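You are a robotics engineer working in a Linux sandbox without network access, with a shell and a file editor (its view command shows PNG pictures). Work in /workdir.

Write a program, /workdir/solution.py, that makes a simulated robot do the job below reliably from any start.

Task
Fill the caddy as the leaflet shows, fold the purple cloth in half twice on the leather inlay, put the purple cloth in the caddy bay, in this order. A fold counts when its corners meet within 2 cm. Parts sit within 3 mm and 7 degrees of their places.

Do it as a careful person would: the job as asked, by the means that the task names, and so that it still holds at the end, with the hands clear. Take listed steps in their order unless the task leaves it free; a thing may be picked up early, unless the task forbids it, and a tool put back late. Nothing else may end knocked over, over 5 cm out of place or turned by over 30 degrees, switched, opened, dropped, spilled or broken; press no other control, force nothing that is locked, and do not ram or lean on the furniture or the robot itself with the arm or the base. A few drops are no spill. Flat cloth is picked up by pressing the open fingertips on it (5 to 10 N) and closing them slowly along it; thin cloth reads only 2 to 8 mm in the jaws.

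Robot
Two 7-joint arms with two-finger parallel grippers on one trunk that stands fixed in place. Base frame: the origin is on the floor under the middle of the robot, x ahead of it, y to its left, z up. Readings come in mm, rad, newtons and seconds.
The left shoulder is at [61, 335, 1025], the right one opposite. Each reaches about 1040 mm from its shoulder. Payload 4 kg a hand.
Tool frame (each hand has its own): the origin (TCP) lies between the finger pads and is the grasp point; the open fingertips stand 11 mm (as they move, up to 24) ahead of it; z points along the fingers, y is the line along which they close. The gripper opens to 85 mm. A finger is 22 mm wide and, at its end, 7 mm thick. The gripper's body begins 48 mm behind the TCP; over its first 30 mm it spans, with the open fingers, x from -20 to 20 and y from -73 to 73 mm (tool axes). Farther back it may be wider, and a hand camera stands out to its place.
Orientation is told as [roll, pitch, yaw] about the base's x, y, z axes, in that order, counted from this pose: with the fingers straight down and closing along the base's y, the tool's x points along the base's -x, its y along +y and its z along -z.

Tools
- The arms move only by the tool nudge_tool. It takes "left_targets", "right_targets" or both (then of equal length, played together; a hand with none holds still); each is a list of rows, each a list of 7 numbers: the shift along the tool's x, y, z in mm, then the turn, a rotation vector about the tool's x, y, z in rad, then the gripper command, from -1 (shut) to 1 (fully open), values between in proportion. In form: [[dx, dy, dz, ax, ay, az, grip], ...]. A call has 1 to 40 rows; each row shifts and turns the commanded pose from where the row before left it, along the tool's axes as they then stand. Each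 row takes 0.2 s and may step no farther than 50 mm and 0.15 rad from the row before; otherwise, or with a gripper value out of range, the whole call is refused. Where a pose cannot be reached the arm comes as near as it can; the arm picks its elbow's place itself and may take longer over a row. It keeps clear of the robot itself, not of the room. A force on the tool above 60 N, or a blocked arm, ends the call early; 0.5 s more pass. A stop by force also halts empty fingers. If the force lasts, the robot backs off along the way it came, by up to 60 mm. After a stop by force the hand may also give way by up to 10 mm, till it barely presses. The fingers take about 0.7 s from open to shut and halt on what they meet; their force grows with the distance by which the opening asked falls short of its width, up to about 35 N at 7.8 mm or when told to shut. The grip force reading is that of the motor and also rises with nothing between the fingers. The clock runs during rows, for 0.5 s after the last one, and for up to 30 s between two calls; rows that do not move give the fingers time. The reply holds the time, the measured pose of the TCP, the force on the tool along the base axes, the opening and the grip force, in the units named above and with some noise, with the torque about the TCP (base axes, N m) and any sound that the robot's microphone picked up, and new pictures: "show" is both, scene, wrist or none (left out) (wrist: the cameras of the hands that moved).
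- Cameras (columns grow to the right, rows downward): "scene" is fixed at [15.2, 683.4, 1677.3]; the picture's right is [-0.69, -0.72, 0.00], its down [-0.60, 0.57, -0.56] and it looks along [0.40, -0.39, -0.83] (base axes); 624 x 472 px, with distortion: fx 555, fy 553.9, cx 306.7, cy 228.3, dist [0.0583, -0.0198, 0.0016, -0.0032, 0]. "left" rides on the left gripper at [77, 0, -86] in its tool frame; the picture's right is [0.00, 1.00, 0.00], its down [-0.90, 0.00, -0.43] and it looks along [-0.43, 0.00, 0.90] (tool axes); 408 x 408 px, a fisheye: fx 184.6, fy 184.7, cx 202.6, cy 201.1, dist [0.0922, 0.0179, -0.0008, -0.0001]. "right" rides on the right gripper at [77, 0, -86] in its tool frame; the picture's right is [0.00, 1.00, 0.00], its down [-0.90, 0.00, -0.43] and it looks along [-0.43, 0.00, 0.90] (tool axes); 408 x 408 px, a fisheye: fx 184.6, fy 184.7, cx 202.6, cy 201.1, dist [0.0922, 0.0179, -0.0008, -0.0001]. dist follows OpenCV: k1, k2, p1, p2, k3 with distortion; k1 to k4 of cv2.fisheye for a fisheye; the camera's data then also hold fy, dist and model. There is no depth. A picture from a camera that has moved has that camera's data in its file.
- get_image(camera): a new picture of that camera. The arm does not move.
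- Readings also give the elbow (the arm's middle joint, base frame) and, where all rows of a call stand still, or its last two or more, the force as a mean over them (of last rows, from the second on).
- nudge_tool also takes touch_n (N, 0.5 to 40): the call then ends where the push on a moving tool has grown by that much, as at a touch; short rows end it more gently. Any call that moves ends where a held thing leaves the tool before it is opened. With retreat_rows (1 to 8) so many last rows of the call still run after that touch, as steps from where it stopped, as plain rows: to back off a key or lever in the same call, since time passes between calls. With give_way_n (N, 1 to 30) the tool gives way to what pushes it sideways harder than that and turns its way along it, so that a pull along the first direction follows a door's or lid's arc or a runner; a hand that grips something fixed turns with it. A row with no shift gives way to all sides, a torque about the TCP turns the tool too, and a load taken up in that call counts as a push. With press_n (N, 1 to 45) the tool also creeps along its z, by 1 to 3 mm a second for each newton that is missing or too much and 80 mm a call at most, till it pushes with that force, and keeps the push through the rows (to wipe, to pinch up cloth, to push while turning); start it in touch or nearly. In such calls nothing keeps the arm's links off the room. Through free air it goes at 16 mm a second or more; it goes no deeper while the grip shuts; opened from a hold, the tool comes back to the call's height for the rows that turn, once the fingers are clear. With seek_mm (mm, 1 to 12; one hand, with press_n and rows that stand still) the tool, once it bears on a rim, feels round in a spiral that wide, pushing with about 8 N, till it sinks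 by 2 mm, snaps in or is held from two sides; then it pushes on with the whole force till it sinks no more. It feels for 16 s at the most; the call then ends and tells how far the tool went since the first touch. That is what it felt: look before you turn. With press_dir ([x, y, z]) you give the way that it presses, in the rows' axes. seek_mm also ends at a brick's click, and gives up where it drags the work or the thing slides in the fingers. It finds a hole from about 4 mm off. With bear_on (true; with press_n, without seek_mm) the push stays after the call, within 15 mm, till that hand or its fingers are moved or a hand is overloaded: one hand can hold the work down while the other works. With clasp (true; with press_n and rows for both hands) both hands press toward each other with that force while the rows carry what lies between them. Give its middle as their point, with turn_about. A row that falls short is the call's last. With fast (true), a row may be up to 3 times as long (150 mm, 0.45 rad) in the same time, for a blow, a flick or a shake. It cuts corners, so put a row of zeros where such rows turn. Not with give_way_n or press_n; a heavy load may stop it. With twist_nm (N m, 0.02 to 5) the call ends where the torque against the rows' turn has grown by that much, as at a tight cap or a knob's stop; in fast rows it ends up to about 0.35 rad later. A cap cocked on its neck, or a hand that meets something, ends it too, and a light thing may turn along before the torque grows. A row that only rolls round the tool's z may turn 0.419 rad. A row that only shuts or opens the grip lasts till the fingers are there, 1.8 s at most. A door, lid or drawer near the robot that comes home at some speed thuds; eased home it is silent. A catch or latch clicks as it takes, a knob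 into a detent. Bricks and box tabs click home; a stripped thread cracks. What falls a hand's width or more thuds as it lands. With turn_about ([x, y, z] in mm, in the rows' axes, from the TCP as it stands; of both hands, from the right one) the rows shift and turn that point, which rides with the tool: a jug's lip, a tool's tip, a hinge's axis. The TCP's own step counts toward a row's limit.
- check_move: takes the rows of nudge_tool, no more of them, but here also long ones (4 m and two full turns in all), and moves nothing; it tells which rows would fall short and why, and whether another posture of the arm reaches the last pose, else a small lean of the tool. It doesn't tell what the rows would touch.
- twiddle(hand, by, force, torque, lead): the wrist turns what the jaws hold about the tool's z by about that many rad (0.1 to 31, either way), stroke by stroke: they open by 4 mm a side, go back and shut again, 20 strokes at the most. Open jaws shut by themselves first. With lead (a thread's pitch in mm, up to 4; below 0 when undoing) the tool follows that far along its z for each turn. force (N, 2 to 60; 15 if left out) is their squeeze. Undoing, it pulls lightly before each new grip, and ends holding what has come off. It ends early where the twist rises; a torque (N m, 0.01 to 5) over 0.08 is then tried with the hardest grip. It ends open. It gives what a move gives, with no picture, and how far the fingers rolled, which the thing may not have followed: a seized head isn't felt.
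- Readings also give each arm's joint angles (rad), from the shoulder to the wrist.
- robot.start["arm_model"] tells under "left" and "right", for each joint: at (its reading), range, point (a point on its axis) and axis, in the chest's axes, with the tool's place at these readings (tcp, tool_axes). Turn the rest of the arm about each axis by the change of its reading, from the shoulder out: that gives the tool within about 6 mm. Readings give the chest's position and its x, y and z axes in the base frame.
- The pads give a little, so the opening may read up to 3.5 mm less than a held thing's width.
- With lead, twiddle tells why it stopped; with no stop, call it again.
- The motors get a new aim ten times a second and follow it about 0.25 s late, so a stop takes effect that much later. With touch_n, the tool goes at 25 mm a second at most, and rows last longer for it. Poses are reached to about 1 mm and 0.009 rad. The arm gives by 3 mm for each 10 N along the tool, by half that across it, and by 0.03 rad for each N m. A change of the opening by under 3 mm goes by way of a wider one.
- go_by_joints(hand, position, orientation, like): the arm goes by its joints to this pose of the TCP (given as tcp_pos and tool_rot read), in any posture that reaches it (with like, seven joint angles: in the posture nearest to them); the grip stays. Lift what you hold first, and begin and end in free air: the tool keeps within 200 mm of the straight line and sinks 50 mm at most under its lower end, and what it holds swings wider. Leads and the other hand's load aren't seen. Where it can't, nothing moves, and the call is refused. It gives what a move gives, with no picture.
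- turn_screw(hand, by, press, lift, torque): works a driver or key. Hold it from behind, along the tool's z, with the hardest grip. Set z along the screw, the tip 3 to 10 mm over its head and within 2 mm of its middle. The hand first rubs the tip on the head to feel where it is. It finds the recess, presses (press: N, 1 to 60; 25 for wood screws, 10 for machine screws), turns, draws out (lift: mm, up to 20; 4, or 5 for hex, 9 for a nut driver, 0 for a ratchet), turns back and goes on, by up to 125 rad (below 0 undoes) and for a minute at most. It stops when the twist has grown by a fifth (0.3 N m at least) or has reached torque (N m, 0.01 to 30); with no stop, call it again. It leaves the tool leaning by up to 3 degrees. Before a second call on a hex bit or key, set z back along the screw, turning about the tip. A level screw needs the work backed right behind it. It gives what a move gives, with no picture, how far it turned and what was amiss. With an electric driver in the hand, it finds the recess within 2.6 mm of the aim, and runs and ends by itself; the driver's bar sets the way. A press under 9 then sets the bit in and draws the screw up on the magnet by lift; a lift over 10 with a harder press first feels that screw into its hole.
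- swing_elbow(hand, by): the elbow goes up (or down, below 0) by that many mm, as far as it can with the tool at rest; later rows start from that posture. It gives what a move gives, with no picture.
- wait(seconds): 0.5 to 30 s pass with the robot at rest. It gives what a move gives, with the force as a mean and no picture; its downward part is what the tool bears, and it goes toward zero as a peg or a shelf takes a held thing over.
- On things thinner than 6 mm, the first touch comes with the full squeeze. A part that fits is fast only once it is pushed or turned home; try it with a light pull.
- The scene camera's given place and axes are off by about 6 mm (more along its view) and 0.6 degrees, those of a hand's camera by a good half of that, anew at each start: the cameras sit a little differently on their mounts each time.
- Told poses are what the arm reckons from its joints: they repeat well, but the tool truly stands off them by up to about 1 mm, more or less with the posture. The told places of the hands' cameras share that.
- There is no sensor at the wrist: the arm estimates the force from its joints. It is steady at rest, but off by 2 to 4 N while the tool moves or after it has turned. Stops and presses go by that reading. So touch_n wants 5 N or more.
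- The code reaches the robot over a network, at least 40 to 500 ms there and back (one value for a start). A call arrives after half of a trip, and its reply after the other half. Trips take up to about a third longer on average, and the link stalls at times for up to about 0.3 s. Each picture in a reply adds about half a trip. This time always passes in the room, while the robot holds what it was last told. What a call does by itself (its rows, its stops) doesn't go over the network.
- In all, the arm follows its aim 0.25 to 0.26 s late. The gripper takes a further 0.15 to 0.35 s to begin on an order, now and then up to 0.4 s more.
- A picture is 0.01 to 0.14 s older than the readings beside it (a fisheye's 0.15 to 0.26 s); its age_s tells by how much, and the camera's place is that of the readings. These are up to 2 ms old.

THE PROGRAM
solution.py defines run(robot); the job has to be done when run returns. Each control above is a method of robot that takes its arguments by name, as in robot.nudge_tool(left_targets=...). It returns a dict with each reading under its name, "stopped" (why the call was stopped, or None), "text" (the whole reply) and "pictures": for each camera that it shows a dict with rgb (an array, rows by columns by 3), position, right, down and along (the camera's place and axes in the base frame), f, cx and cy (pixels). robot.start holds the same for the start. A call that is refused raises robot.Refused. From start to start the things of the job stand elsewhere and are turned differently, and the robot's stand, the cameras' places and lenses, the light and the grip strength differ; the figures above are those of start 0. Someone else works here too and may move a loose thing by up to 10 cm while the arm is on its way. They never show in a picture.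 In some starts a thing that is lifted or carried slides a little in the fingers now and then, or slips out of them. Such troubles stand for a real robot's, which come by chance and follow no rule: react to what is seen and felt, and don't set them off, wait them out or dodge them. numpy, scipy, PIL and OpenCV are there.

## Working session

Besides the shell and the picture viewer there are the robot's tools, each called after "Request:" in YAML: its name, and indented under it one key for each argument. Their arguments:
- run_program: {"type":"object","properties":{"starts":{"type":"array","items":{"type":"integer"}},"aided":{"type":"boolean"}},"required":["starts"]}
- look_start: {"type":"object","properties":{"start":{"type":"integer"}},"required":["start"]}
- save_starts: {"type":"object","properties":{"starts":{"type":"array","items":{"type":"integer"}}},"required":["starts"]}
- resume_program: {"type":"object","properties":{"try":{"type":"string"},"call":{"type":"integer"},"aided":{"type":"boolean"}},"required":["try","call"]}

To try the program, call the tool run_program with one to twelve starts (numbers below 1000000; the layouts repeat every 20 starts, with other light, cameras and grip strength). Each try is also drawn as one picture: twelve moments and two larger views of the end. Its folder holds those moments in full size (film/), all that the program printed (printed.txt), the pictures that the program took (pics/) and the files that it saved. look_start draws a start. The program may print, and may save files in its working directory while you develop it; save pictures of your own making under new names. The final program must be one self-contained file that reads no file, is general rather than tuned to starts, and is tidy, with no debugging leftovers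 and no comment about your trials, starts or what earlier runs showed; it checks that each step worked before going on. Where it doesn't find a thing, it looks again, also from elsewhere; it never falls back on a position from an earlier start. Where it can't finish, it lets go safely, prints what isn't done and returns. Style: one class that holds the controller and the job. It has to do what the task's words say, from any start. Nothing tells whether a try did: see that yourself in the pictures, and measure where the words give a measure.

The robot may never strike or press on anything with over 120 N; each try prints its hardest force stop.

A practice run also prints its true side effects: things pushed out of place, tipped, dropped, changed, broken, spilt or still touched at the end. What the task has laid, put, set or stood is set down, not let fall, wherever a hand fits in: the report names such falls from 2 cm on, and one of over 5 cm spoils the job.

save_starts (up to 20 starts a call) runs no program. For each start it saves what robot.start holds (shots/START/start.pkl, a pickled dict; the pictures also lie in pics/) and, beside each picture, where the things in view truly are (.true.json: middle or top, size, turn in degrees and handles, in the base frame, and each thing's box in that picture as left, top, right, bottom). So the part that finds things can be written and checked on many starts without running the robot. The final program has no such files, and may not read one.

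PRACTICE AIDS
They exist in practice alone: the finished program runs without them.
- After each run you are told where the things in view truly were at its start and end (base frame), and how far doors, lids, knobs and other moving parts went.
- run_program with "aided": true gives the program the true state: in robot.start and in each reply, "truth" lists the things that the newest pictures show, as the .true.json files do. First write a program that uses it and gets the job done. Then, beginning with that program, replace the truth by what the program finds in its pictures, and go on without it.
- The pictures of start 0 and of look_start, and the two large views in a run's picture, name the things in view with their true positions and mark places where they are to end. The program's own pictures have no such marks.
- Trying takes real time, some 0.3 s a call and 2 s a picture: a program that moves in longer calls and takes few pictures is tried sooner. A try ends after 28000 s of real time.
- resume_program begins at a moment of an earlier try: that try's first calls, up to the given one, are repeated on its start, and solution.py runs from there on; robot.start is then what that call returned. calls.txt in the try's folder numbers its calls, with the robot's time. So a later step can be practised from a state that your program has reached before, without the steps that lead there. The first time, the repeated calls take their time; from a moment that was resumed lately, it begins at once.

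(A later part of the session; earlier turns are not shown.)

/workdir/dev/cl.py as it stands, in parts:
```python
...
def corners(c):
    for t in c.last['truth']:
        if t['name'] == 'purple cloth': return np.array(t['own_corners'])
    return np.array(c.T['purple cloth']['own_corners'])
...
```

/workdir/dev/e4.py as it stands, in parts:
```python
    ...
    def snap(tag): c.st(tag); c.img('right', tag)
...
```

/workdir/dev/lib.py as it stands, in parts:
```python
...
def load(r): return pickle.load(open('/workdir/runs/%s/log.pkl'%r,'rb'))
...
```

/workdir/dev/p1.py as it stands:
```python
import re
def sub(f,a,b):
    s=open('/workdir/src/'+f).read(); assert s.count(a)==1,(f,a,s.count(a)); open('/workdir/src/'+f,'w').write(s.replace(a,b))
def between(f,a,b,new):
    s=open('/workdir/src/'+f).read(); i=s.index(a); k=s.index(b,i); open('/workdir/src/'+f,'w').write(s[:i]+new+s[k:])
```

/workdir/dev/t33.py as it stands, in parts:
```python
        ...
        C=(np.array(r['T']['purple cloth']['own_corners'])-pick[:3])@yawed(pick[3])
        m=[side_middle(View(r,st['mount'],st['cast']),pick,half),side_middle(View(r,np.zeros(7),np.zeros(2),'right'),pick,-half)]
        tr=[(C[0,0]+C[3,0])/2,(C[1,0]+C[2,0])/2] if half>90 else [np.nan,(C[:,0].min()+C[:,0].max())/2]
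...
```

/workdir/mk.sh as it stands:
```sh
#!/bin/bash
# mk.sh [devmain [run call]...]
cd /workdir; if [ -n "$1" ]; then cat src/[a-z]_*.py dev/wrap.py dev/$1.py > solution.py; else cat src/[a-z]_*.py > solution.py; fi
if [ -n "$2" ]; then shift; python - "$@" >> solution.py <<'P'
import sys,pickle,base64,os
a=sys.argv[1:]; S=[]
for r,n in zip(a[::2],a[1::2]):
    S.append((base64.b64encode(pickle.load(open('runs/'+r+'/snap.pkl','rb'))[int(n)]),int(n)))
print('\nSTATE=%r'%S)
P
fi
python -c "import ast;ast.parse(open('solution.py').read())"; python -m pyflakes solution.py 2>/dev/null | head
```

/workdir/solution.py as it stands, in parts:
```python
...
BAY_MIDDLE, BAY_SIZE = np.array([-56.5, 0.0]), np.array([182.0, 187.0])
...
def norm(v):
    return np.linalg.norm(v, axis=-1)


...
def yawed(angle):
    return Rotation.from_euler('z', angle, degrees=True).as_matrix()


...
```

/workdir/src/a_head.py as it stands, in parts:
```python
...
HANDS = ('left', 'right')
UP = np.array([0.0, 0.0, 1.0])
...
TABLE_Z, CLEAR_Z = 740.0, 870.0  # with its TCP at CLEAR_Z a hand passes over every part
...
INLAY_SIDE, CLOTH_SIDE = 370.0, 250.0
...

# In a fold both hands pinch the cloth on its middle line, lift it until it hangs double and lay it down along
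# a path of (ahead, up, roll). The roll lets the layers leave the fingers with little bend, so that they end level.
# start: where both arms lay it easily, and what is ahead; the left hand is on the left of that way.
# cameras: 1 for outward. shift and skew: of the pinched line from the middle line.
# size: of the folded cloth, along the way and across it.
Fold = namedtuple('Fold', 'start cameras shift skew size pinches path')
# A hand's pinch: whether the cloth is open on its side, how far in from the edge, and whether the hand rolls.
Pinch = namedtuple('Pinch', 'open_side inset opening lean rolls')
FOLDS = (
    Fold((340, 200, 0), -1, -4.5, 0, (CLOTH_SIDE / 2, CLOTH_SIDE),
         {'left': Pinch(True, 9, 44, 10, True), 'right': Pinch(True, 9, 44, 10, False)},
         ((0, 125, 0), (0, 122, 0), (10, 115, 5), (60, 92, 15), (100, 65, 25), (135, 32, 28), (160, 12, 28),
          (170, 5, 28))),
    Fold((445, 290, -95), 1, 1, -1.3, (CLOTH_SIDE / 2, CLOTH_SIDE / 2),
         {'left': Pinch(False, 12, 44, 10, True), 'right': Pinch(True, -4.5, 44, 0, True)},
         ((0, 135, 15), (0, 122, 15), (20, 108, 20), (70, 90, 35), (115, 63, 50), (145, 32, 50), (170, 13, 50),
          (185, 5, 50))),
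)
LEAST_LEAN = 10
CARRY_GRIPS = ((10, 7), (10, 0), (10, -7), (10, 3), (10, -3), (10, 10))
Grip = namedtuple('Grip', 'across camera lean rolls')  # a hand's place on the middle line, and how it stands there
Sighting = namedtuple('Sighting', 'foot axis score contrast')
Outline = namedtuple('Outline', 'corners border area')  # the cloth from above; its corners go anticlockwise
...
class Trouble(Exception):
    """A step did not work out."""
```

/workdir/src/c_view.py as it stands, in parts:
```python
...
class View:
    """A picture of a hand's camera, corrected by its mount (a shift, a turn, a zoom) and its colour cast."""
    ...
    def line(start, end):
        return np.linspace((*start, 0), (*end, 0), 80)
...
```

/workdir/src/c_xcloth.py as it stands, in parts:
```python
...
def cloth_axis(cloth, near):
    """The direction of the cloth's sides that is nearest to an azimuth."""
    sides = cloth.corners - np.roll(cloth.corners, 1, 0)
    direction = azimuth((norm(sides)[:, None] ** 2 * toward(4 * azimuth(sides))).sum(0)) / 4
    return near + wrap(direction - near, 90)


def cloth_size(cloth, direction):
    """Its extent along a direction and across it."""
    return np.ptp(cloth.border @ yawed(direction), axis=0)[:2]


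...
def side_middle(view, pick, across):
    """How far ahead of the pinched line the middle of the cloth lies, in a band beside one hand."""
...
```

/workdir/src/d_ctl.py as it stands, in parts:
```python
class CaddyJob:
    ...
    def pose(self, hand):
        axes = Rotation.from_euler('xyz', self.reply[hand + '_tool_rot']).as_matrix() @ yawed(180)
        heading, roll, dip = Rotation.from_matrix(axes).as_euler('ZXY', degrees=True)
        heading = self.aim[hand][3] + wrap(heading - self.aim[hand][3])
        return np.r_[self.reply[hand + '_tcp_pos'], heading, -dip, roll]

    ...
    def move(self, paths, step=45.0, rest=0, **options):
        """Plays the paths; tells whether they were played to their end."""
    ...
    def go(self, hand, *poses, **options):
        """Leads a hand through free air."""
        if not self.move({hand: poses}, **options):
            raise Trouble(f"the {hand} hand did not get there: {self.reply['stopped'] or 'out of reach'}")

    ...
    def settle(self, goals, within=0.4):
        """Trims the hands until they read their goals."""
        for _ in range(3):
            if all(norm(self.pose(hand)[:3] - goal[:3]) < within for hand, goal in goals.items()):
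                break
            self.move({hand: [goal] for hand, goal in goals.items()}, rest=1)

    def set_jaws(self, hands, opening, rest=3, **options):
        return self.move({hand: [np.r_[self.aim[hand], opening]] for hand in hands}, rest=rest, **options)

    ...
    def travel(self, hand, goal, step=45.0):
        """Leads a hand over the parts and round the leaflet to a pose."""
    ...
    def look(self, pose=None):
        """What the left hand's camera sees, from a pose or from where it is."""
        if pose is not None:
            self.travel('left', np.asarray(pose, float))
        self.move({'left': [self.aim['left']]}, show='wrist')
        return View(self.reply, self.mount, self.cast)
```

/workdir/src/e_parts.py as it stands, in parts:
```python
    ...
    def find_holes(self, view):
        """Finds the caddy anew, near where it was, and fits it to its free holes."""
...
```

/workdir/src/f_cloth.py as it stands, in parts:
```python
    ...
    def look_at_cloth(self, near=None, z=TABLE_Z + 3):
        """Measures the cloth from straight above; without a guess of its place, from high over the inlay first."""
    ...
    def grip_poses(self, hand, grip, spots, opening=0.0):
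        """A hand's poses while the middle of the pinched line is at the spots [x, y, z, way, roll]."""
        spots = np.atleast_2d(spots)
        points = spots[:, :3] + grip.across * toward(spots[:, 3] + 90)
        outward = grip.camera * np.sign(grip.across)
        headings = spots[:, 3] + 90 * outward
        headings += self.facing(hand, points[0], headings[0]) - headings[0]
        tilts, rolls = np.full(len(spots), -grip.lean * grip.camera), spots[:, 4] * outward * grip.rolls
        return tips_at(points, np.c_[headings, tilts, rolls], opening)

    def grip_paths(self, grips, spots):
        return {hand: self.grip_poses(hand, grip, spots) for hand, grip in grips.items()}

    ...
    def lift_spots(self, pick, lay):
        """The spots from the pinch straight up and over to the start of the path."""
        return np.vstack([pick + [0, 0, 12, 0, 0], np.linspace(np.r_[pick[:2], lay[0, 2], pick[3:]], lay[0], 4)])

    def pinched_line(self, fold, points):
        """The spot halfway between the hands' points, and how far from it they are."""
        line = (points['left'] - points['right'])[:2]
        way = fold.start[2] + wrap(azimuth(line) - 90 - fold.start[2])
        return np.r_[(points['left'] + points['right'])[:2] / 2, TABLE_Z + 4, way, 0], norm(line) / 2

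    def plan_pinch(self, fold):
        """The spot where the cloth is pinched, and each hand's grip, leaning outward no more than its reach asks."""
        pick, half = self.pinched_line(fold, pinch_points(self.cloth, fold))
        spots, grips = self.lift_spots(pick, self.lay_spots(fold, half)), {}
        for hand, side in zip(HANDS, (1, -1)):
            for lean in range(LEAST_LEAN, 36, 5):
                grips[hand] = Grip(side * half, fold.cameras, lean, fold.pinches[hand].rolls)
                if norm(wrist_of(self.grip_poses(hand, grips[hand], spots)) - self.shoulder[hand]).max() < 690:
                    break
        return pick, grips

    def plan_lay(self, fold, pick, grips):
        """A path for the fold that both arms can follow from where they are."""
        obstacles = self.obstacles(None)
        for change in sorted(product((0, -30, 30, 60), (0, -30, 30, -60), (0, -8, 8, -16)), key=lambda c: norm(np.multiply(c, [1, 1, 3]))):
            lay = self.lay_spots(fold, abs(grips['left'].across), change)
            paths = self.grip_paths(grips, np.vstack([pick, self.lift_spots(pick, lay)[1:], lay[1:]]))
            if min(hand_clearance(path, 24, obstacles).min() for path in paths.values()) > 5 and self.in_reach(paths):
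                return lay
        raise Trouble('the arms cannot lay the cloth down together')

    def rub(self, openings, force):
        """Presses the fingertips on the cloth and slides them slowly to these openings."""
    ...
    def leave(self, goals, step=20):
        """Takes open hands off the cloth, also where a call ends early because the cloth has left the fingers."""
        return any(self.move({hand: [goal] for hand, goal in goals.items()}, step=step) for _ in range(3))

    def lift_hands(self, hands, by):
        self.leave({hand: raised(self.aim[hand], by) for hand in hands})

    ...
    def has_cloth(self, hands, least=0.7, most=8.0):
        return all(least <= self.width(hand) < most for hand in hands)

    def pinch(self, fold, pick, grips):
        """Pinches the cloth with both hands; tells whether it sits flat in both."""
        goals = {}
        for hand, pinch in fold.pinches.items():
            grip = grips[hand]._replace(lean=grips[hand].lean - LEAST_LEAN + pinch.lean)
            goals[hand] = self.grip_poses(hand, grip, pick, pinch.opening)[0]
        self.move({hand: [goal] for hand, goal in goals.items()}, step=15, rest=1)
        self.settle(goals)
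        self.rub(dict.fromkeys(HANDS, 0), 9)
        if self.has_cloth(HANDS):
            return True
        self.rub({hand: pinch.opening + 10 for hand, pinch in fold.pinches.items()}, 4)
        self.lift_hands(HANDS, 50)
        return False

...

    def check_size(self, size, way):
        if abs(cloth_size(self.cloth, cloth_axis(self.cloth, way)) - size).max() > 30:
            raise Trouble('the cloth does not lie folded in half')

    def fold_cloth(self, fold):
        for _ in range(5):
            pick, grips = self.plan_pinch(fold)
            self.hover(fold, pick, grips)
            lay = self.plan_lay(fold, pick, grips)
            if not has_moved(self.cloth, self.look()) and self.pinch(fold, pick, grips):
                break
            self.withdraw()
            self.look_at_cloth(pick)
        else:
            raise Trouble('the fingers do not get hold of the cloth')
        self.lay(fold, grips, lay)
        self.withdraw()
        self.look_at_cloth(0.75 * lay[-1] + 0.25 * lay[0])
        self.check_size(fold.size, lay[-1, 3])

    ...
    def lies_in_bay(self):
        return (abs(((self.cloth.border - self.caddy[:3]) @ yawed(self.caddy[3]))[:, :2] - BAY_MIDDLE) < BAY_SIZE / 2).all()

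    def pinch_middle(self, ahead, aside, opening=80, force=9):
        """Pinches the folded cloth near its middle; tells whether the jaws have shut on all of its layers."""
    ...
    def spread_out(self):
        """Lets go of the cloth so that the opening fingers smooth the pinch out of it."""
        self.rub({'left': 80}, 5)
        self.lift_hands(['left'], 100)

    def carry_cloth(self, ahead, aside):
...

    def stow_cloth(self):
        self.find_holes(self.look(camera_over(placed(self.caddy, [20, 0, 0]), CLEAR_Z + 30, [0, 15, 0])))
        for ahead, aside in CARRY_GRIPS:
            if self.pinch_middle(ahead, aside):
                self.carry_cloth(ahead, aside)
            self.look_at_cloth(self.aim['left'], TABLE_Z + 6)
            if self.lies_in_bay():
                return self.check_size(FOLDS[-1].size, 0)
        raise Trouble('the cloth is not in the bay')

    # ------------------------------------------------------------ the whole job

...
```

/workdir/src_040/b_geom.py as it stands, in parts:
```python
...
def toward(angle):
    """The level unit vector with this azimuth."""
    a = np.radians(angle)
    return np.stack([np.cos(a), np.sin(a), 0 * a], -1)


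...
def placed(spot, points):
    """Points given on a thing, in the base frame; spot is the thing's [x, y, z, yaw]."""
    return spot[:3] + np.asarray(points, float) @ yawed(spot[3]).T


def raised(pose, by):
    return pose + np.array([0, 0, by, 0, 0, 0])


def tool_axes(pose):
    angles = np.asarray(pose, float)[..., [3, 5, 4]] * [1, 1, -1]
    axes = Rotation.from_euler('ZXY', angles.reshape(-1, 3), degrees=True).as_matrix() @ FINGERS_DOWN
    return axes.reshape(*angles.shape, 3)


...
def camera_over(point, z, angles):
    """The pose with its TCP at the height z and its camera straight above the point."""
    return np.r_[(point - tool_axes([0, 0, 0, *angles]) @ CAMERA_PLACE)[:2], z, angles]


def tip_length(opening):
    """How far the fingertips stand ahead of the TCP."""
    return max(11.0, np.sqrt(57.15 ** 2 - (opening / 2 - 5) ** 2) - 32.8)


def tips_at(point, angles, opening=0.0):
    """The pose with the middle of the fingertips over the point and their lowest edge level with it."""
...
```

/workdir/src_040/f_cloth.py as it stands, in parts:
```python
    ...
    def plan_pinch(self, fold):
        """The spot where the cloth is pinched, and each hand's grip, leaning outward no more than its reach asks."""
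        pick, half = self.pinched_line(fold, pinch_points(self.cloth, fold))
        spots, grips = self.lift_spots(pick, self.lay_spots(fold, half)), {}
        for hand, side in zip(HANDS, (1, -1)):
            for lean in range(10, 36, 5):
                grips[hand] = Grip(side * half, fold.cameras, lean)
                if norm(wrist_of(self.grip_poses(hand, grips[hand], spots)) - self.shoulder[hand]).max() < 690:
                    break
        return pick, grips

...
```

View /workdir/v/a.png

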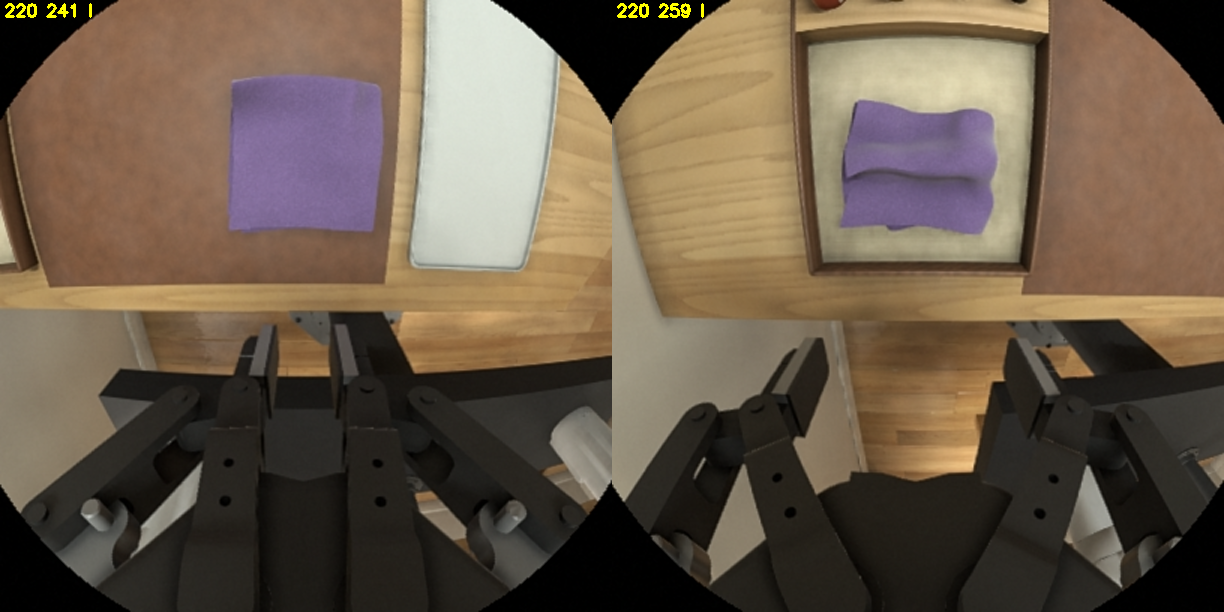

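```bash
cd /workdir; cat > /tmp/e1.py <<'E'
exec(open('/workdir/dev/p1.py').read())
between('a_head.py',"# In a fold both hands","Sighting = ",'''# In a fold both hands pinch the cloth on its middle line, lift it until it hangs double and lay it down along
# a path of (ahead, up, roll). The roll lets the layers leave the fingers with little bend, so that they end level.
# start: where both arms lay it easily, and what is ahead; the left hand is on the left of that way.
# cameras: 1 for outward. shift and skew: of the pinched line from the middle line.
# leeway: how far the pinch may be seen to sit off its line. size: of the folded cloth, along the way and across it.
Fold = namedtuple('Fold', 'start cameras shift skew leeway size pinches path')
# A hand's pinch: whether the cloth is open on its side, and how far in from the edge the fingers come down.
Pinch = namedtuple('Pinch', 'open_side inset opening lean')
FOLDS = (
    Fold((340, 200, 0), -1, -3.5, 0.6, 6.5, (CLOTH_SIDE / 2, CLOTH_SIDE),
         {'left': Pinch(True, 9, 44, 10), 'right': Pinch(True, 9, 44, 10)},
         ((0, 125, 0), (0, 122, 0), (10, 115, 0), (60, 92, 0), (100, 65, 0), (135, 32, 0), (160, 12, 0), (170, 5, 0))),
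    Fold((445, 290, -95), 1, 1, -1.3, None, (CLOTH_SIDE / 2, CLOTH_SIDE / 2),
         {'left': Pinch(False, 12, 44, 10), 'right': Pinch(True, -4.5, 44, 0)},
         ((0, 135, 15), (0, 122, 15), (20, 108, 20), (70, 90, 35), (115, 63, 50), (145, 32, 50), (170, 13, 50),
          (185, 5, 50))),
)
LEAST_LEAN = 10
CARRY_GRIPS = ((10, 7), (10, 0), (10, -7), (10, 3), (10, -3), (10, 10))  # ahead and aside from the cloth's middle
Grip = namedtuple('Grip', 'across camera lean')  # a hand's place on the middle line, and how it stands there
''')
sub('f_cloth.py',"spots[:, 4] * outward * grip.rolls","spots[:, 4] * outward")
sub('f_cloth.py',"Grip(side * half, fold.cameras, lean, fold.pinches[hand].rolls)","Grip(side * half, fold.cameras, lean)")
between('f_cloth.py',"    def pinch(self","    def check_size",'''    def fingertips(self):
        return {hand: self.pose(hand)[:3] + tip_length(0) * tool_axes(self.pose(hand))[:, 2] for hand in HANDS}

    def sits_evenly(self, fold):
        """Whether each hand sees its pinch on the line where it was meant to be."""
        self.move({hand: [self.aim[hand]] for hand in HANDS}, show='wrist')
        pick, half = self.pinched_line(fold, self.fingertips())
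        views = View(self.reply, self.mount, self.cast), View(self.reply, np.zeros(7), self.cast, 'right')
        return all(abs(side_middle(view, pick, across) + fold.shift + 1.5) < fold.leeway
                   for view, across in zip(views, (half, -half)))

    def pinch(self, fold, pick, grips, strict):
        """Pinches the cloth with both hands; tells whether it sits well in both, and else lets go of it."""
        goals = {}
        for hand, pinch in fold.pinches.items():
            grip = grips[hand]._replace(lean=grips[hand].lean - LEAST_LEAN + pinch.lean)
            goals[hand] = self.grip_poses(hand, grip, pick, pinch.opening)[0]
        self.move({hand: [goal] for hand, goal in goals.items()}, step=15, rest=1)
        self.settle(goals)
        self.rub(dict.fromkeys(HANDS, 0), 9)
        if self.has_cloth(HANDS) and (not strict or not fold.leeway or self.sits_evenly(fold)):
            return True
        self.rub({hand: pinch.opening + 10 for hand, pinch in fold.pinches.items()}, 4)
        self.lift_hands(HANDS, 50)
        return False

    def lay(self, fold, grips, lay):
        """Lifts the pinched cloth, lays it down double and lets go."""
        pick, half = self.pinched_line(fold, self.fingertips())
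        grips = {hand: grip._replace(across=np.sign(grip.across) * (half - 0.5)) for hand, grip in grips.items()}
        for spots, rest in ((self.lift_spots(pick, lay), 2), (lay[1:], 0)):
            if not self.move(self.grip_paths(grips, spots), step=15, rest=rest) or not self.has_cloth(HANDS, 0.3):
                raise Trouble('the cloth was not laid down')
        self.set_jaws(HANDS, 24)
        slant = np.sin(np.radians(lay[-1, 4])) * toward(lay[-1, 3])
        for ahead, up in ((32, 25), (52, 70)):
            spot = lay[-1] + [*(ahead * slant + up * UP), 0, -up * lay[-1, 4] / 250]
            self.leave({hand: poses[0] for hand, poses in self.grip_paths(grips, spot).items()}, step=12)

''')
sub('f_cloth.py','''        for _ in range(5):
            pick, grips = self.plan_pinch(fold)''','''        for attempt in range(6):
            pick, grips = self.plan_pinch(fold)''')
sub('f_cloth.py',"self.pinch(fold, pick, grips):","self.pinch(fold, pick, grips, attempt < 3):")
between('f_cloth.py',"    def stow_cloth","    # ------------------------------------------------------------ the whole job",'''    def smooth_cloth(self, opening=54):
        """Draws what is left of the pinch out of the folded cloth."""
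        for _ in range(2):
            way = cloth_axis(self.cloth, FOLDS[-1].start[2])
            if self.cloth.area / cloth_size(self.cloth, way)[0] > CLOTH_SIDE / 2 - 10:
                break
            goal = tips_at(np.r_[self.cloth.corners.mean(0)[:2], TABLE_Z + 14], [way, 0, 0], opening)
            self.travel('left', np.r_[raised(goal, 60), opening])
            self.go('left', goal, step=15)
            self.spread_out()
            self.look_at_cloth(goal, TABLE_Z + 6)

    def stow_cloth(self):
        self.find_holes(self.look(camera_over(placed(self.caddy, [20, 0, 0]), CLEAR_Z + 30, [0, 15, 0])))
        for ahead, aside in CARRY_GRIPS:
            if self.pinch_middle(ahead, aside):
                self.carry_cloth(ahead, aside)
            self.look_at_cloth(self.aim['left'], TABLE_Z + 6)
            self.smooth_cloth()
            if self.lies_in_bay():
                return self.check_size(FOLDS[-1].size, 0)
        raise Trouble('the cloth is not in the bay')

''')
E
python /tmp/e1.py
cat > dev/t34.py <<'E'
exec(open('/workdir/dev/lib.py').read())
for run in sorted(sum([glob.glob('/workdir/runs/%s_*'%r) for r in sys.argv[1:]],[])):
    S=pickle.load(open(run+'/snap.pkl','rb')); seen=[]; out=[]
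    for n in sorted(S):
        c=pickle.loads(S[n]).get('cloth')
        if c is not None and (not seen or seen[-1]!=c[2]):
            seen.append(c[2]); o=Outline(*c); s=cloth_size(o,cloth_axis(o,-95))
            if o.area<22000: out.append('%d: %s %.0f'%(n,s.round(),o.area/s[0]))
    print(run[-12:],*out)
E
python dev/t34.py 081; sed -i 's/View(r,np.zeros(7),np.zeros(2),/View(r,np.zeros(7),st["cast"],/' dev/t33.py; python dev/t33.py 081
```

```text
081_start220 241: [130. 131.] 121 257: [129. 105.] 91 259: [129. 106.] 91
081_start221
081_start222
081_start223
081_start224 220: [132. 128.] 118 236: [130. 120.] 108
081_start225
081_start226 251: [133. 134.] 122 267: [130. 128.] 114
081_start227
081_start228
081_start229 219: [133. 129.] 116 232: [126. 126.] 112
081_start230
081_start231
220 [1.5 6.5] true [-3.7  3.4] [0.5 1.5] true [nan 3.3]
221 [ 4.  15.5] true [-3.4 16. ] [ 3.5 -1. ] true [nan 0.4]
222 [ 3.  -0.5] true [-1.7  1.9] [  3.5 -12.5] true [nan 7.2]
223 [3. 1.] true [-3.7  4.2] [0.5 3.5] true [ nan -1.5]
224 [3. 1.] true [-1.6  2.8] [2.5 5.5] true [nan 1.7]
225 [2. 5.] true [-3.1  1.6] [-2.  -9.5] true [ nan -6.5]
226 [2. 5.] true [-2.6  0.8] [ 2.  -3.5] true [ nan -1.7]
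227 [10.5  4.5] true [5.7 3.6] [0.  0.5] true [ nan -3.5]
228
229 [1.5 3. ] true [-2.5  3.8] [ 3.  -0.5] true [ nan -2.1]
230 [2.5 3. ] true [-3.   1.4] [ 0.  -4.5] true [ nan -3.3]
231 [3.5 4. ] true [-1.8  2.7] [ -1.  -15.5] true [ nan -5.4]
```

```bash
cd /workdir; cat > /tmp/e1.py <<'E'
exec(open('/workdir/dev/p1.py').read())
sub('f_cloth.py',"if self.cloth.area / cloth_size(self.cloth, way)[0] > CLOTH_SIDE / 2 - 10:","if cloth_size(self.cloth, way)[1] > CLOTH_SIDE / 2 - 8:")
sub('f_cloth.py','''        for change in sorted(product((0, -30, 30, 60), (0, -30, 30, -60), (0, -8, 8, -16)), key=lambda c: norm(np.multiply(c, [1, 1, 3]))):
''','''        changes = np.array(list(product((0, -30, 30, 60), (0, -30, 30, -60), (0, -8, 8, -16))))
        for change in changes[norm(changes * [1, 1, 3]).argsort(kind='stable')]:
''')
sub('f_cloth.py','''        return (abs(((self.cloth.border - self.caddy[:3]) @ yawed(self.caddy[3]))[:, :2] - BAY_MIDDLE) < BAY_SIZE / 2).all()
''','''        border = (self.cloth.border - self.caddy[:3]) @ yawed(self.caddy[3])
        return (abs(border[:, :2] - BAY_MIDDLE) < BAY_SIZE / 2).all()
''')
E
python /tmp/e1.py; grep -n "\.area" src/*.py; ./mk.sh; awk 'length>120' solution.py | wc -l; wc -l solution.py
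```

```text
3
1306 solution.py
```

Request:
run_program:
  starts: [252,253,254,255,256,257,258,259,248,241,242,243]

```text
start 252: the program ran to its end; ended at 554 s after 263 calls; force stops 0; side effects: none; picture: runs/082_start252/film.png
truly, at the start (base frame, mm): silver dip jar middle [344.0, 18.0, 766.0], turned -78.0 degrees; polish bottle middle [434.0, -270.0, 780.0], turned -139.0 degrees; rinse bottle middle [335.0, -275.0, 777.0], turned 49.0 degrees; rouge stick middle [345.0, -133.0, 773.0], turned -102.0 degrees; swab tube middle [592.0, -123.0, 772.0], turned 78.0 degrees; wax stick middle [577.0, 52.0, 770.0], turned -25.0 degrees; dusting brush middle [447.0, -137.0, 780.0], turned 149.0 degrees; purple cloth middle [434.0, 97.0, 740.0], its own corners [[315.0, 236.0, 741.0], [295.0, -12.0, 741.0], [546.0, -36.0, 741.0], [566.0, 212.0, 742.0]], 100% lying open; leather inlay top [420.0, 130.0, 740.0], turned -90.0 degrees; caddy bay top [359.0, 420.0, 745.0], turned -90.0 degrees; caddy middle [415.0, 420.0, 754.0], turned -90.0 degrees; silver care set leaflet middle [738.0, 167.0, 873.0], turned -96.0 degrees; grey goods tray middle [415.0, -145.0, 745.0], turned -90.0 degrees
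truly, at the end (base frame, mm): silver dip jar middle [538.0, 480.0, 770.0], turned -73.0 degrees; polish bottle middle [541.0, 417.0, 785.0], turned -173.0 degrees; rinse bottle middle [541.0, 359.0, 782.0], turned 26.0 degrees; rouge stick middle [482.0, 486.0, 774.0], turned -85.0 degrees; swab tube middle [481.0, 438.0, 777.0], turned 40.0 degrees; wax stick middle [482.0, 393.0, 775.0], turned -19.0 degrees; dusting brush middle [481.0, 350.0, 781.0], turned -144.0 degrees; purple cloth middle [365.0, 426.0, 753.0], its own corners [[291.0, 478.0, 746.0], [334.0, 446.0, 746.0], [312.0, 483.0, 746.0], [313.0, 488.0, 746.0]], 26% lying open; leather inlay top [420.0, 130.0, 740.0], turned -90.0 degrees; caddy bay top [359.0, 420.0, 745.0], turned -90.0 degrees; caddy middle [415.0, 420.0, 754.0], turned -90.0 degrees
Looking again: the polish bottle is not in the fingers.
The caddy is filled and the folded cloth lies in its bay.

start 253: the program ran to its end; ended at 67 s after 27 calls; force stops 0; side effects: none; picture: runs/082_start253/film.png
truly, at the start (base frame, mm): silver dip jar middle [680.0, -125.0, 769.0], turned -64.0 degrees; polish bottle middle [631.0, 55.0, 781.0], turned 125.0 degrees; rinse bottle middle [483.0, -107.0, 781.0], turned -26.0 degrees; rouge stick middle [540.0, 14.0, 770.0], turned -177.0 degrees; swab tube middle [478.0, -269.0, 772.0], turned -116.0 degrees; wax stick middle [524.0, -43.0, 770.0], turned -87.0 degrees; dusting brush middle [588.0, -163.0, 780.0], turned 57.0 degrees; purple cloth middle [572.0, 129.0, 740.0], its own corners [[444.0, 259.0, 741.0], [439.0, 10.0, 741.0], [692.0, 3.0, 741.0], [696.0, 252.0, 742.0]], 100% lying open; leather inlay top [570.0, 130.0, 740.0], turned -90.0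 degrees; caddy bay top [508.0, 420.0, 745.0], turned -90.0 degrees; caddy middle [565.0, 420.0, 754.0], turned -90.0 degrees; grey goods tray middle [565.0, -145.0, 745.0], turned -90.0 degrees
truly, at the end (base frame, mm): silver dip jar middle [680.0, -125.0, 769.0], turned -64.0 degrees; polish bottle middle [631.0, 55.0, 781.0], turned 125.0 degrees; rinse bottle middle [483.0, -107.0, 781.0], turned -26.0 degrees; rouge stick middle [540.0, 14.0, 770.0], turned -177.0 degrees; swab tube middle [478.0, -269.0, 772.0], turned -116.0 degrees; wax stick middle [524.0, -43.0, 770.0], turned -87.0 degrees; dusting brush middle [588.0, -163.0, 780.0], turned 57.0 degrees; purple cloth middle [572.0, 129.0, 740.0], its own corners [[444.0, 259.0, 741.0], [439.0, 10.0, 741.0], [692.0, 3.0, 741.0], [696.0, 252.0, 742.0]], 100% lying open; leather inlay top [570.0, 130.0, 740.0], turned -90.0 degrees; caddy bay top [508.0, 420.0, 745.0], turned -90.0 degrees; grey goods tray middle [565.0, -145.0, 745.0], turned -90.0 degrees
Stopped: the left hand did not get there: out of reach. Not done: fill the caddy; find the cloth; fold the cloth once; fold it again; put it in the bay.

start 254: the program ran to its end; ended at 489 s after 237 calls; force stops 0; side effects: none; picture: runs/082_start254/film.png
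truly, at the start (base frame, mm): silver dip jar middle [587.0, -10.0, 769.0], turned 104.0 degrees; polish bottle middle [395.0, 129.0, 780.0], turned -13.0 degrees; rinse bottle middle [385.0, -154.0, 777.0], turned -41.0 degrees; rouge stick middle [385.0, -31.0, 773.0], turned -124.0 degrees; swab tube middle [678.0, 152.0, 773.0], turned 112.0 degrees; wax stick middle [397.0, 48.0, 770.0], turned 135.0 degrees; dusting brush middle [556.0, -199.0, 776.0], turned 35.0 degrees; purple cloth middle [583.0, 237.0, 740.0], its own corners [[432.0, 340.0, 741.0], [477.0, 95.0, 741.0], [725.0, 138.0, 741.0], [680.0, 382.0, 742.0]], 100% lying open; leather inlay top [520.0, 230.0, 740.0], turned -90.0 degrees; caddy bay top [458.0, 520.0, 745.0], turned -90.0 degrees; caddy middle [515.0, 520.0, 754.0], turned -90.0 degrees; grey goods tray middle [487.0, -45.0, 745.0], turned -90.0 degrees; silver care set leaflet middle [876.0, 356.0, 873.0], turned -79.0 degrees
truly, at the end (base frame, mm): silver dip jar middle [639.0, 580.0, 770.0], turned 100.0 degrees; polish bottle middle [642.0, 516.0, 785.0], turned -54.0 degrees; rinse bottle middle [642.0, 458.0, 782.0], turned -45.0 degrees; rouge stick middle [581.0, 586.0, 774.0], turned -94.0 degrees; swab tube middle [582.0, 538.0, 777.0], turned 60.0 degrees; wax stick middle [580.0, 493.0, 775.0], turned 162.0 degrees; dusting brush middle [580.0, 452.0, 781.0], turned 124.0 degrees; purple cloth middle [466.0, 521.0, 750.0], its own corners [[398.0, 580.0, 746.0], [441.0, 574.0, 745.0], [414.0, 577.0, 746.0], [406.0, 578.0, 746.0]], 25% lying open; leather inlay top [520.0, 230.0, 740.0], turned -90.0 degrees; caddy bay top [458.0, 520.0, 745.0], turned -90.0 degrees; caddy middle [515.0, 520.0, 754.0], turned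 -90.0 degrees
The caddy is filled and the folded cloth lies in its bay.

start 255: the program ran to its end; ended at 782 s after 336 calls; force stops 0; side effects: none; picture: runs/082_start255/film.png
truly, at the start (base frame, mm): silver dip jar middle [502.0, 5.0, 769.0], turned 61.0 degrees; polish bottle middle [650.0, 26.0, 784.0], turned 7.0 degrees; rinse bottle middle [617.0, 127.0, 777.0], turned -65.0 degrees; rouge stick middle [482.0, -117.0, 769.0], turned -63.0 degrees; swab tube middle [737.0, 158.0, 772.0], turned -126.0 degrees; wax stick middle [383.0, -112.0, 770.0], turned -124.0 degrees; dusting brush middle [826.0, -26.0, 776.0], turned -106.0 degrees; purple cloth middle [572.0, 278.0, 740.0], its own corners [[444.0, 409.0, 741.0], [439.0, 160.0, 741.0], [692.0, 153.0, 741.0], [696.0, 402.0, 742.0]], 100% lying open; leather inlay top [570.0, 280.0, 740.0], turned -90.0 degrees; caddy bay top [509.0, 570.0, 745.0], turned -90.0 degrees; caddy middle [565.0, 570.0, 754.0], turned -90.0 degrees
truly, at the end (base frame, mm): silver dip jar middle [570.0, 278.0, 766.0], turned 27.0 degrees; polish bottle middle [650.0, 26.0, 784.0], turned 7.0 degrees; rinse bottle middle [617.0, 127.0, 777.0], turned -65.0 degrees; rouge stick middle [482.0, -117.0, 769.0], turned -63.0 degrees; swab tube middle [737.0, 158.0, 772.0], turned -126.0 degrees; wax stick middle [383.0, -112.0, 770.0], turned -124.0 degrees; dusting brush middle [826.0, -26.0, 776.0], turned -106.0 degrees; purple cloth middle [572.0, 279.0, 740.0], its own corners [[444.0, 409.0, 741.0], [440.0, 160.0, 741.0], [691.0, 153.0, 741.0], [696.0, 402.0, 742.0]], 100% lying open; leather inlay top [570.0, 280.0, 740.0], turned -90.0 degrees; caddy bay top [509.0, 570.0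, 745.0], turned -90.0 degrees; caddy middle [565.0, 570.0, 754.0], turned -90.0 degrees
Looking again: the silver dip jar is not where it was.
Looking again: there is no room for the hand at the silver dip jar.
Looking again: there is no room for the hand at the silver dip jar.
Looking again: there is no room for the hand at the silver dip jar.
Looking again: there is no room for the hand at the silver dip jar.
Looking again: the left hand did not get there: stopped in row 4 (left hand): the held thing left the tool; the commanded pose is now the measured one.
Looking again: there is no room for the hand at the silver dip jar.
Looking again: there is no room for the hand at the silver dip jar.
Stopped: not all parts went in. Not done: fill the caddy; find the cloth; fold the cloth once; fold it again; put it in the bay.

start 256: the program ran to its end; ended at 614 s after 267 calls; force stops 0; side effects: none; picture: runs/082_start256/film.png
truly, at the start (base frame, mm): silver dip jar middle [483.0, 123.0, 766.0], turned -135.0 degrees; polish bottle middle [252.0, -200.0, 780.0], turned 82.0 degrees; rinse bottle middle [217.0, -3.0, 777.0], turned -152.0 degrees; rouge stick middle [424.0, -99.0, 773.0], turned -164.0 degrees; swab tube middle [366.0, -126.0, 776.0], turned -33.0 degrees; wax stick middle [339.0, -217.0, 770.0], turned -46.0 degrees; dusting brush middle [591.0, -97.0, 776.0], turned -91.0 degrees; purple cloth middle [465.0, 148.0, 740.0], its own corners [[348.0, 289.0, 741.0], [324.0, 41.0, 741.0], [575.0, 14.0, 741.0], [599.0, 262.0, 742.0]], 100% lying open; leather inlay top [420.0, 180.0, 740.0], turned -90.0 degrees; caddy bay top [359.0, 470.0, 745.0], turned -90.0 degrees; caddy middle [415.0, 470.0, 754.0], turned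 -90.0 degrees; grey goods tray middle [415.0, -95.0, 745.0], turned -90.0 degrees; silver care set leaflet middle [759.0, 250.0, 873.0], turned -87.0 degrees
truly, at the end (base frame, mm): silver dip jar middle [539.0, 530.0, 770.0], turned -132.0 degrees; polish bottle middle [541.0, 467.0, 785.0], turned 48.0 degrees; rinse bottle middle [541.0, 407.0, 782.0], turned -153.0 degrees; rouge stick middle [482.0, 535.0, 774.0], turned -177.0 degrees; swab tube middle [482.0, 488.0, 777.0], turned -62.0 degrees; wax stick middle [481.0, 443.0, 775.0], turned 2.0 degrees; dusting brush middle [480.0, 401.0, 781.0], turned -117.0 degrees; purple cloth middle [347.0, 470.0, 757.0], its own corners [[300.0, 531.0, 747.0], [343.0, 497.0, 746.0], [302.0, 527.0, 746.0], [300.0, 527.0, 746.0]], 21% lying open; leather inlay top [420.0, 180.0, 740.0], turned -90.0 degrees; caddy bay top [359.0, 470.0, 745.0], turned -90.0 degrees; caddy middle [415.0, 470.0, 754.0], turned -90.0 degrees
Looking again: the rinse bottle is not where it was.
The caddy is filled and the folded cloth lies in its bay.

start 257: the program ran to its end; ended at 554 s after 243 calls; force stops 0; side effects: none; picture: runs/082_start257/film.png
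truly, at the start (base frame, mm): silver dip jar middle [531.0, -311.0, 765.0], turned -129.0 degrees; polish bottle middle [401.0, -23.0, 780.0], turned -32.0 degrees; rinse bottle middle [547.0, -178.0, 781.0], turned -175.0 degrees; rouge stick middle [419.0, -255.0, 769.0], turned 90.0 degrees; swab tube middle [602.0, 51.0, 773.0], turned -86.0 degrees; wax stick middle [486.0, -134.0, 774.0], turned 136.0 degrees; dusting brush middle [370.0, -214.0, 776.0], turned -137.0 degrees; purple cloth middle [622.0, 128.0, 740.0], its own corners [[473.0, 234.0, 741.0], [513.0, -12.0, 741.0], [762.0, 25.0, 741.0], [722.0, 271.0, 742.0]], 100% lying open; leather inlay top [570.0, 130.0, 740.0], turned -90.0 degrees; caddy bay top [509.0, 420.0, 745.0], turned -90.0 degrees; grey goods tray middle [565.0, -145.0, 745.0], turned -90.0 degrees; caddy middle [565.0, 420.0, 754.0], turned -90.0 degrees
truly, at the end (base frame, mm): silver dip jar middle [689.0, 480.0, 770.0], turned -32.0 degrees; polish bottle middle [692.0, 416.0, 785.0], turned -83.0 degrees; rinse bottle middle [692.0, 358.0, 782.0], turned 159.0 degrees; rouge stick middle [630.0, 486.0, 774.0], turned 119.0 degrees; swab tube middle [630.0, 439.0, 777.0], turned -123.0 degrees; wax stick middle [630.0, 393.0, 775.0], turned 158.0 degrees; dusting brush middle [630.0, 352.0, 781.0], turned -150.0 degrees; purple cloth middle [499.0, 427.0, 756.0], its own corners [[457.0, 492.0, 749.0], [452.0, 479.0, 746.0], [454.0, 487.0, 746.0], [449.0, 486.0, 747.0]], 20% lying open; leather inlay top [570.0, 130.0, 740.0], turned -90.0 degrees; caddy bay top [508.0, 420.0, 745.0], turned -90.0 degrees; caddy middle [565.0, 420.0, 754.0], turned -90.0 degrees
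The caddy is filled and the folded cloth lies in its bay.

start 258: the program ran to its end; ended at 481 s after 234 calls; force stops 0; side effects: none; picture: runs/082_start258/film.png
truly, at the start (base frame, mm): silver dip jar middle [577.0, -83.0, 769.0], turned -129.0 degrees; polish bottle middle [362.0, 93.0, 780.0], turned -129.0 degrees; rinse bottle middle [401.0, -248.0, 777.0], turned -95.0 degrees; rouge stick middle [362.0, 11.0, 769.0], turned 98.0 degrees; swab tube middle [316.0, -90.0, 772.0], turned -141.0 degrees; wax stick middle [657.0, -76.0, 774.0], turned -151.0 degrees; dusting brush middle [529.0, -172.0, 776.0], turned 33.0 degrees; purple cloth middle [566.0, 131.0, 740.0], its own corners [[402.0, 212.0, 741.0], [480.0, -24.0, 741.0], [721.0, 52.0, 741.0], [643.0, 289.0, 742.0]], 100% lying open; leather inlay top [520.0, 180.0, 740.0], turned -90.0 degrees; caddy bay top [459.0, 470.0, 745.0], turned -90.0 degrees; caddy middle [515.0, 470.0, 754.0], turned -90.0 degrees; grey goods tray middle [515.0, -95.0, 745.0], turned -90.0 degrees; silver care set leaflet middle [861.0, 183.0, 873.0], turned -82.0 degrees
truly, at the end (base frame, mm): silver dip jar middle [639.0, 529.0, 770.0], turned -130.0 degrees; polish bottle middle [642.0, 467.0, 785.0], turned 178.0 degrees; rinse bottle middle [640.0, 408.0, 782.0], turned -87.0 degrees; rouge stick middle [581.0, 536.0, 774.0], turned 106.0 degrees; swab tube middle [581.0, 488.0, 777.0], turned -170.0 degrees; wax stick middle [582.0, 443.0, 775.0], turned -150.0 degrees; dusting brush middle [580.0, 400.0, 781.0], turned 13.0 degrees; purple cloth middle [463.0, 469.0, 752.0], its own corners [[412.0, 531.0, 748.0], [398.0, 510.0, 746.0], [408.0, 528.0, 746.0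], [406.0, 529.0, 746.0]], 25% lying open; leather inlay top [520.0, 180.0, 740.0], turned -90.0 degrees; caddy bay top [459.0, 470.0, 745.0], turned -90.0 degrees; caddy middle [515.0, 470.0, 754.0], turned -90.0 degrees
The caddy is filled and the folded cloth lies in its bay.

start 259: the program ran to its end; ended at 578 s after 246 calls; force stops 0; side effects: none; picture: runs/082_start259/film.png
truly, at the start (base frame, mm): silver dip jar middle [360.0, -97.0, 769.0], turned -25.0 degrees; polish bottle middle [574.0, -7.0, 780.0], turned -80.0 degrees; rinse bottle middle [409.0, 58.0, 778.0], turned 100.0 degrees; rouge stick middle [506.0, 36.0, 770.0], turned 169.0 degrees; swab tube middle [417.0, -243.0, 772.0], turned -116.0 degrees; wax stick middle [484.0, -121.0, 774.0], turned 159.0 degrees; dusting brush middle [380.0, -19.0, 776.0], turned 82.0 degrees; purple cloth middle [427.0, 141.0, 740.0], its own corners [[263.0, 223.0, 741.0], [341.0, -14.0, 741.0], [581.0, 62.0, 741.0], [504.0, 298.0, 742.0]], 100% lying open; leather inlay top [420.0, 180.0, 740.0], turned -90.0 degrees; caddy bay top [358.0, 470.0, 745.0], turned -90.0 degrees; caddy middle [415.0, 470.0, 754.0], turned -90.0 degrees; grey goods tray middle [415.0, -95.0, 745.0], turned -90.0 degrees; silver care set leaflet middle [732.0, 181.0, 873.0], turned -85.0 degrees
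truly, at the end (base frame, mm): silver dip jar middle [539.0, 529.0, 770.0], turned -22.0 degrees; polish bottle middle [541.0, 466.0, 785.0], turned -136.0 degrees; rinse bottle middle [541.0, 408.0, 782.0], turned 103.0 degrees; rouge stick middle [481.0, 536.0, 774.0], turned 168.0 degrees; swab tube middle [481.0, 488.0, 777.0], turned -142.0 degrees; wax stick middle [481.0, 443.0, 775.0], turned -169.0 degrees; dusting brush middle [480.0, 401.0, 781.0], turned 155.0 degrees; purple cloth middle [361.0, 473.0, 752.0], its own corners [[303.0, 533.0, 749.0], [295.0, 510.0, 746.0], [309.0, 532.0, 746.0], [303.0, 533.0, 746.0]], 26% lying open; leather inlay top [420.0, 180.0, 740.0], turned -90.0 degrees; caddy bay top [358.0, 470.0, 745.0], turned -90.0 degrees; caddy middle [415.0, 470.0, 754.0], turned -90.0 degrees
The caddy is filled and the folded cloth lies in its bay.

start 248: the program ran to its end; ended at 812 s after 318 calls; force stops 0; side effects: none; picture: runs/082_start248/film.png
truly, at the start (base frame, mm): silver dip jar middle [445.0, -189.0, 765.0], turned 156.0 degrees; polish bottle middle [399.0, 60.0, 780.0], turned 91.0 degrees; rinse bottle middle [267.0, 188.0, 777.0], turned -26.0 degrees; rouge stick middle [385.0, -64.0, 773.0], turned 25.0 degrees; swab tube middle [504.0, 142.0, 773.0], turned 110.0 degrees; wax stick middle [447.0, -73.0, 774.0], turned -45.0 degrees; dusting brush middle [490.0, -64.0, 780.0], turned 142.0 degrees; purple cloth middle [421.0, 229.0, 740.0], its own corners [[294.0, 359.0, 741.0], [289.0, 110.0, 741.0], [542.0, 103.0, 741.0], [546.0, 352.0, 742.0]], 100% lying open; leather inlay top [420.0, 230.0, 740.0], turned -90.0 degrees; caddy bay top [358.0, 520.0, 745.0], turned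 -90.0 degrees; grey goods tray middle [415.0, -45.0, 745.0], turned -90.0 degrees; caddy middle [415.0, 520.0, 754.0], turned -90.0 degrees; silver care set leaflet middle [759.0, 219.0, 873.0], turned -102.0 degrees
truly, at the end (base frame, mm): silver dip jar middle [539.0, 581.0, 770.0], turned 163.0 degrees; polish bottle middle [541.0, 518.0, 785.0], turned 47.0 degrees; rinse bottle middle [541.0, 458.0, 782.0], turned -21.0 degrees; rouge stick middle [480.0, 587.0, 774.0], turned 32.0 degrees; swab tube middle [481.0, 539.0, 777.0], turned 69.0 degrees; wax stick middle [482.0, 493.0, 775.0], turned -52.0 degrees; dusting brush middle [480.0, 450.0, 781.0], turned 124.0 degrees; purple cloth middle [360.0, 525.0, 752.0], its own corners [[308.0, 582.0, 750.0], [342.0, 564.0, 745.0], [308.0, 580.0, 746.0], [295.0, 577.0, 746.0]], 26% lying open; leather inlay top [420.0, 230.0, 740.0], turned -90.0 degrees; caddy bay top [358.0, 520.0, 745.0], turned -90.0 degrees; caddy middle [415.0, 520.0, 754.0], turned -90.0 degrees
Looking again: there is no room for the hand at the rinse bottle.
Looking again: there is no room for the hand at the rinse bottle.
Looking again: there is no room for the hand at the rinse bottle.
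The caddy is filled and the folded cloth lies in its bay.

start 241: the program ran to its end; ended at 579 s after 274 calls; force stops 0; side effects: none; picture: runs/082_start241/film.png
truly, at the start (base frame, mm): silver dip jar middle [315.0, 94.0, 765.0], turned -146.0 degrees; polish bottle middle [469.0, 126.0, 781.0], turned 57.0 degrees; rinse bottle middle [457.0, -129.0, 777.0], turned 115.0 degrees; rouge stick middle [281.0, -82.0, 773.0], turned -134.0 degrees; swab tube middle [557.0, -22.0, 776.0], turned 141.0 degrees; wax stick middle [341.0, -49.0, 774.0], turned -45.0 degrees; dusting brush middle [375.0, -237.0, 776.0], turned 149.0 degrees; purple cloth middle [422.0, 228.0, 740.0], its own corners [[294.0, 359.0, 741.0], [289.0, 110.0, 740.0], [542.0, 103.0, 741.0], [546.0, 352.0, 742.0]], 100% lying open; leather inlay top [420.0, 230.0, 740.0], turned -90.0 degrees; caddy bay top [359.0, 520.0, 745.0], turned -90.0 degrees; caddy middle [415.0, 520.0, 754.0], turned -90.0 degrees; grey goods tray middle [415.0, -44.0, 745.0], turned -90.0 degrees; silver care set leaflet middle [764.0, 305.0, 873.0], turned -85.0 degrees
truly, at the end (base frame, mm): silver dip jar middle [536.0, 581.0, 770.0], turned -153.0 degrees; polish bottle middle [537.0, 519.0, 785.0], turned 0.0 degrees; rinse bottle middle [535.0, 460.0, 782.0], turned 87.0 degrees; rouge stick middle [479.0, 589.0, 774.0], turned -130.0 degrees; swab tube middle [477.0, 541.0, 777.0], turned 98.0 degrees; wax stick middle [475.0, 497.0, 775.0], turned -6.0 degrees; dusting brush middle [474.0, 454.0, 781.0], turned 122.0 degrees; purple cloth middle [357.0, 529.0, 751.0], its own corners [[302.0, 592.0, 748.0], [294.0, 582.0, 746.0], [308.0, 589.0, 746.0], [310.0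, 592.0, 746.0]], 26% lying open; leather inlay top [420.0, 230.0, 740.0], turned -90.0 degrees; caddy bay top [354.0, 527.0, 745.0], turned -92.0 degrees; caddy middle [410.0, 525.0, 754.0], turned -92.0 degrees
The caddy is filled and the folded cloth lies in its bay.

start 242: the program ran to its end; ended at 536 s after 265 calls; force stops 0; side effects: none; picture: runs/082_start242/film.png
truly, at the start (base frame, mm): silver dip jar middle [406.0, -4.0, 766.0], turned -179.0 degrees; polish bottle middle [634.0, -130.0, 784.0], turned 123.0 degrees; rinse bottle middle [362.0, -277.0, 777.0], turned 143.0 degrees; rouge stick middle [362.0, -182.0, 773.0], turned -162.0 degrees; swab tube middle [667.0, 4.0, 772.0], turned -151.0 degrees; wax stick middle [500.0, -293.0, 770.0], turned -147.0 degrees; dusting brush middle [396.0, -104.0, 780.0], turned 11.0 degrees; purple cloth middle [503.0, 75.0, 740.0], its own corners [[376.0, 207.0, 741.0], [369.0, -42.0, 741.0], [622.0, -51.0, 741.0], [628.0, 198.0, 742.0]], 100% lying open; leather inlay top [520.0, 130.0, 740.0], turned -90.0 degrees; caddy bay top [459.0, 420.0, 745.0], turned -90.0 degrees; grey goods tray middle [498.0, -147.0, 745.0], turned -91.0 degrees; caddy middle [515.0, 420.0, 754.0], turned -90.0 degrees; silver care set leaflet middle [831.0, 212.0, 873.0], turned -83.0 degrees
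truly, at the end (base frame, mm): silver dip jar middle [639.0, 480.0, 770.0], turned 177.0 degrees; polish bottle middle [641.0, 418.0, 785.0], turned 80.0 degrees; rinse bottle middle [642.0, 359.0, 782.0], turned 149.0 degrees; rouge stick middle [580.0, 486.0, 774.0], turned -94.0 degrees; swab tube middle [580.0, 438.0, 777.0], turned 159.0 degrees; wax stick middle [581.0, 393.0, 775.0], turned -72.0 degrees; dusting brush middle [580.0, 351.0, 781.0], turned 81.0 degrees; purple cloth middle [478.0, 428.0, 754.0], its own corners [[400.0, 479.0, 746.0], [449.0, 481.0, 746.0], [446.0, 494.0, 746.0], [452.0, 505.0, 746.0]], 27% lying open; leather inlay top [520.0, 130.0, 740.0], turned -90.0 degrees; caddy bay top [459.0, 420.0, 745.0], turned -90.0 degrees; caddy middle [515.0, 420.0, 754.0], turned -90.0 degrees
The caddy is filled and the folded cloth lies in its bay.

start 243: the program ran to its end; ended at 569 s after 249 calls; force stops 0; side effects: none; picture: runs/082_start243/film.png
truly, at the start (base frame, mm): silver dip jar middle [530.0, -230.0, 765.0], turned -24.0 degrees; polish bottle middle [646.0, 100.0, 780.0], turned -132.0 degrees; rinse bottle middle [759.0, 2.0, 777.0], turned 112.0 degrees; rouge stick middle [450.0, -200.0, 769.0], turned 121.0 degrees; swab tube middle [333.0, 19.0, 772.0], turned 111.0 degrees; wax stick middle [527.0, -58.0, 774.0], turned 104.0 degrees; dusting brush middle [646.0, -16.0, 780.0], turned -81.0 degrees; purple cloth middle [522.0, 228.0, 740.0], its own corners [[394.0, 359.0, 741.0], [389.0, 110.0, 741.0], [642.0, 103.0, 740.0], [646.0, 352.0, 742.0]], 100% lying open; leather inlay top [520.0, 230.0, 740.0], turned -90.0 degrees; caddy bay top [459.0, 520.0, 745.0], turned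 -90.0 degrees; caddy middle [515.0, 520.0, 754.0], turned -90.0 degrees; silver care set leaflet middle [869.0, 289.0, 873.0], turned -104.0 degrees
truly, at the end (base frame, mm): silver dip jar middle [640.0, 580.0, 770.0], turned -26.0 degrees; polish bottle middle [641.0, 517.0, 785.0], turned 162.0 degrees; rinse bottle middle [640.0, 459.0, 782.0], turned 60.0 degrees; rouge stick middle [580.0, 586.0, 774.0], turned 141.0 degrees; swab tube middle [581.0, 538.0, 777.0], turned 76.0 degrees; wax stick middle [581.0, 494.0, 775.0], turned 131.0 degrees; dusting brush middle [581.0, 450.0, 781.0], turned -8.0 degrees; purple cloth middle [452.0, 520.0, 752.0], its own corners [[401.0, 583.0, 750.0], [398.0, 569.0, 746.0], [409.0, 585.0, 746.0], [406.0, 589.0, 746.0]], 25% lying open; leather inlay top [520.0, 230.0, 740.0], turned -90.0 degrees; caddy bay top [459.0, 520.0, 745.0], turned -90.0 degrees; caddy middle [515.0, 520.0, 754.0], turned -90.0 degrees
The caddy is filled and the folded cloth lies in its bay.
```

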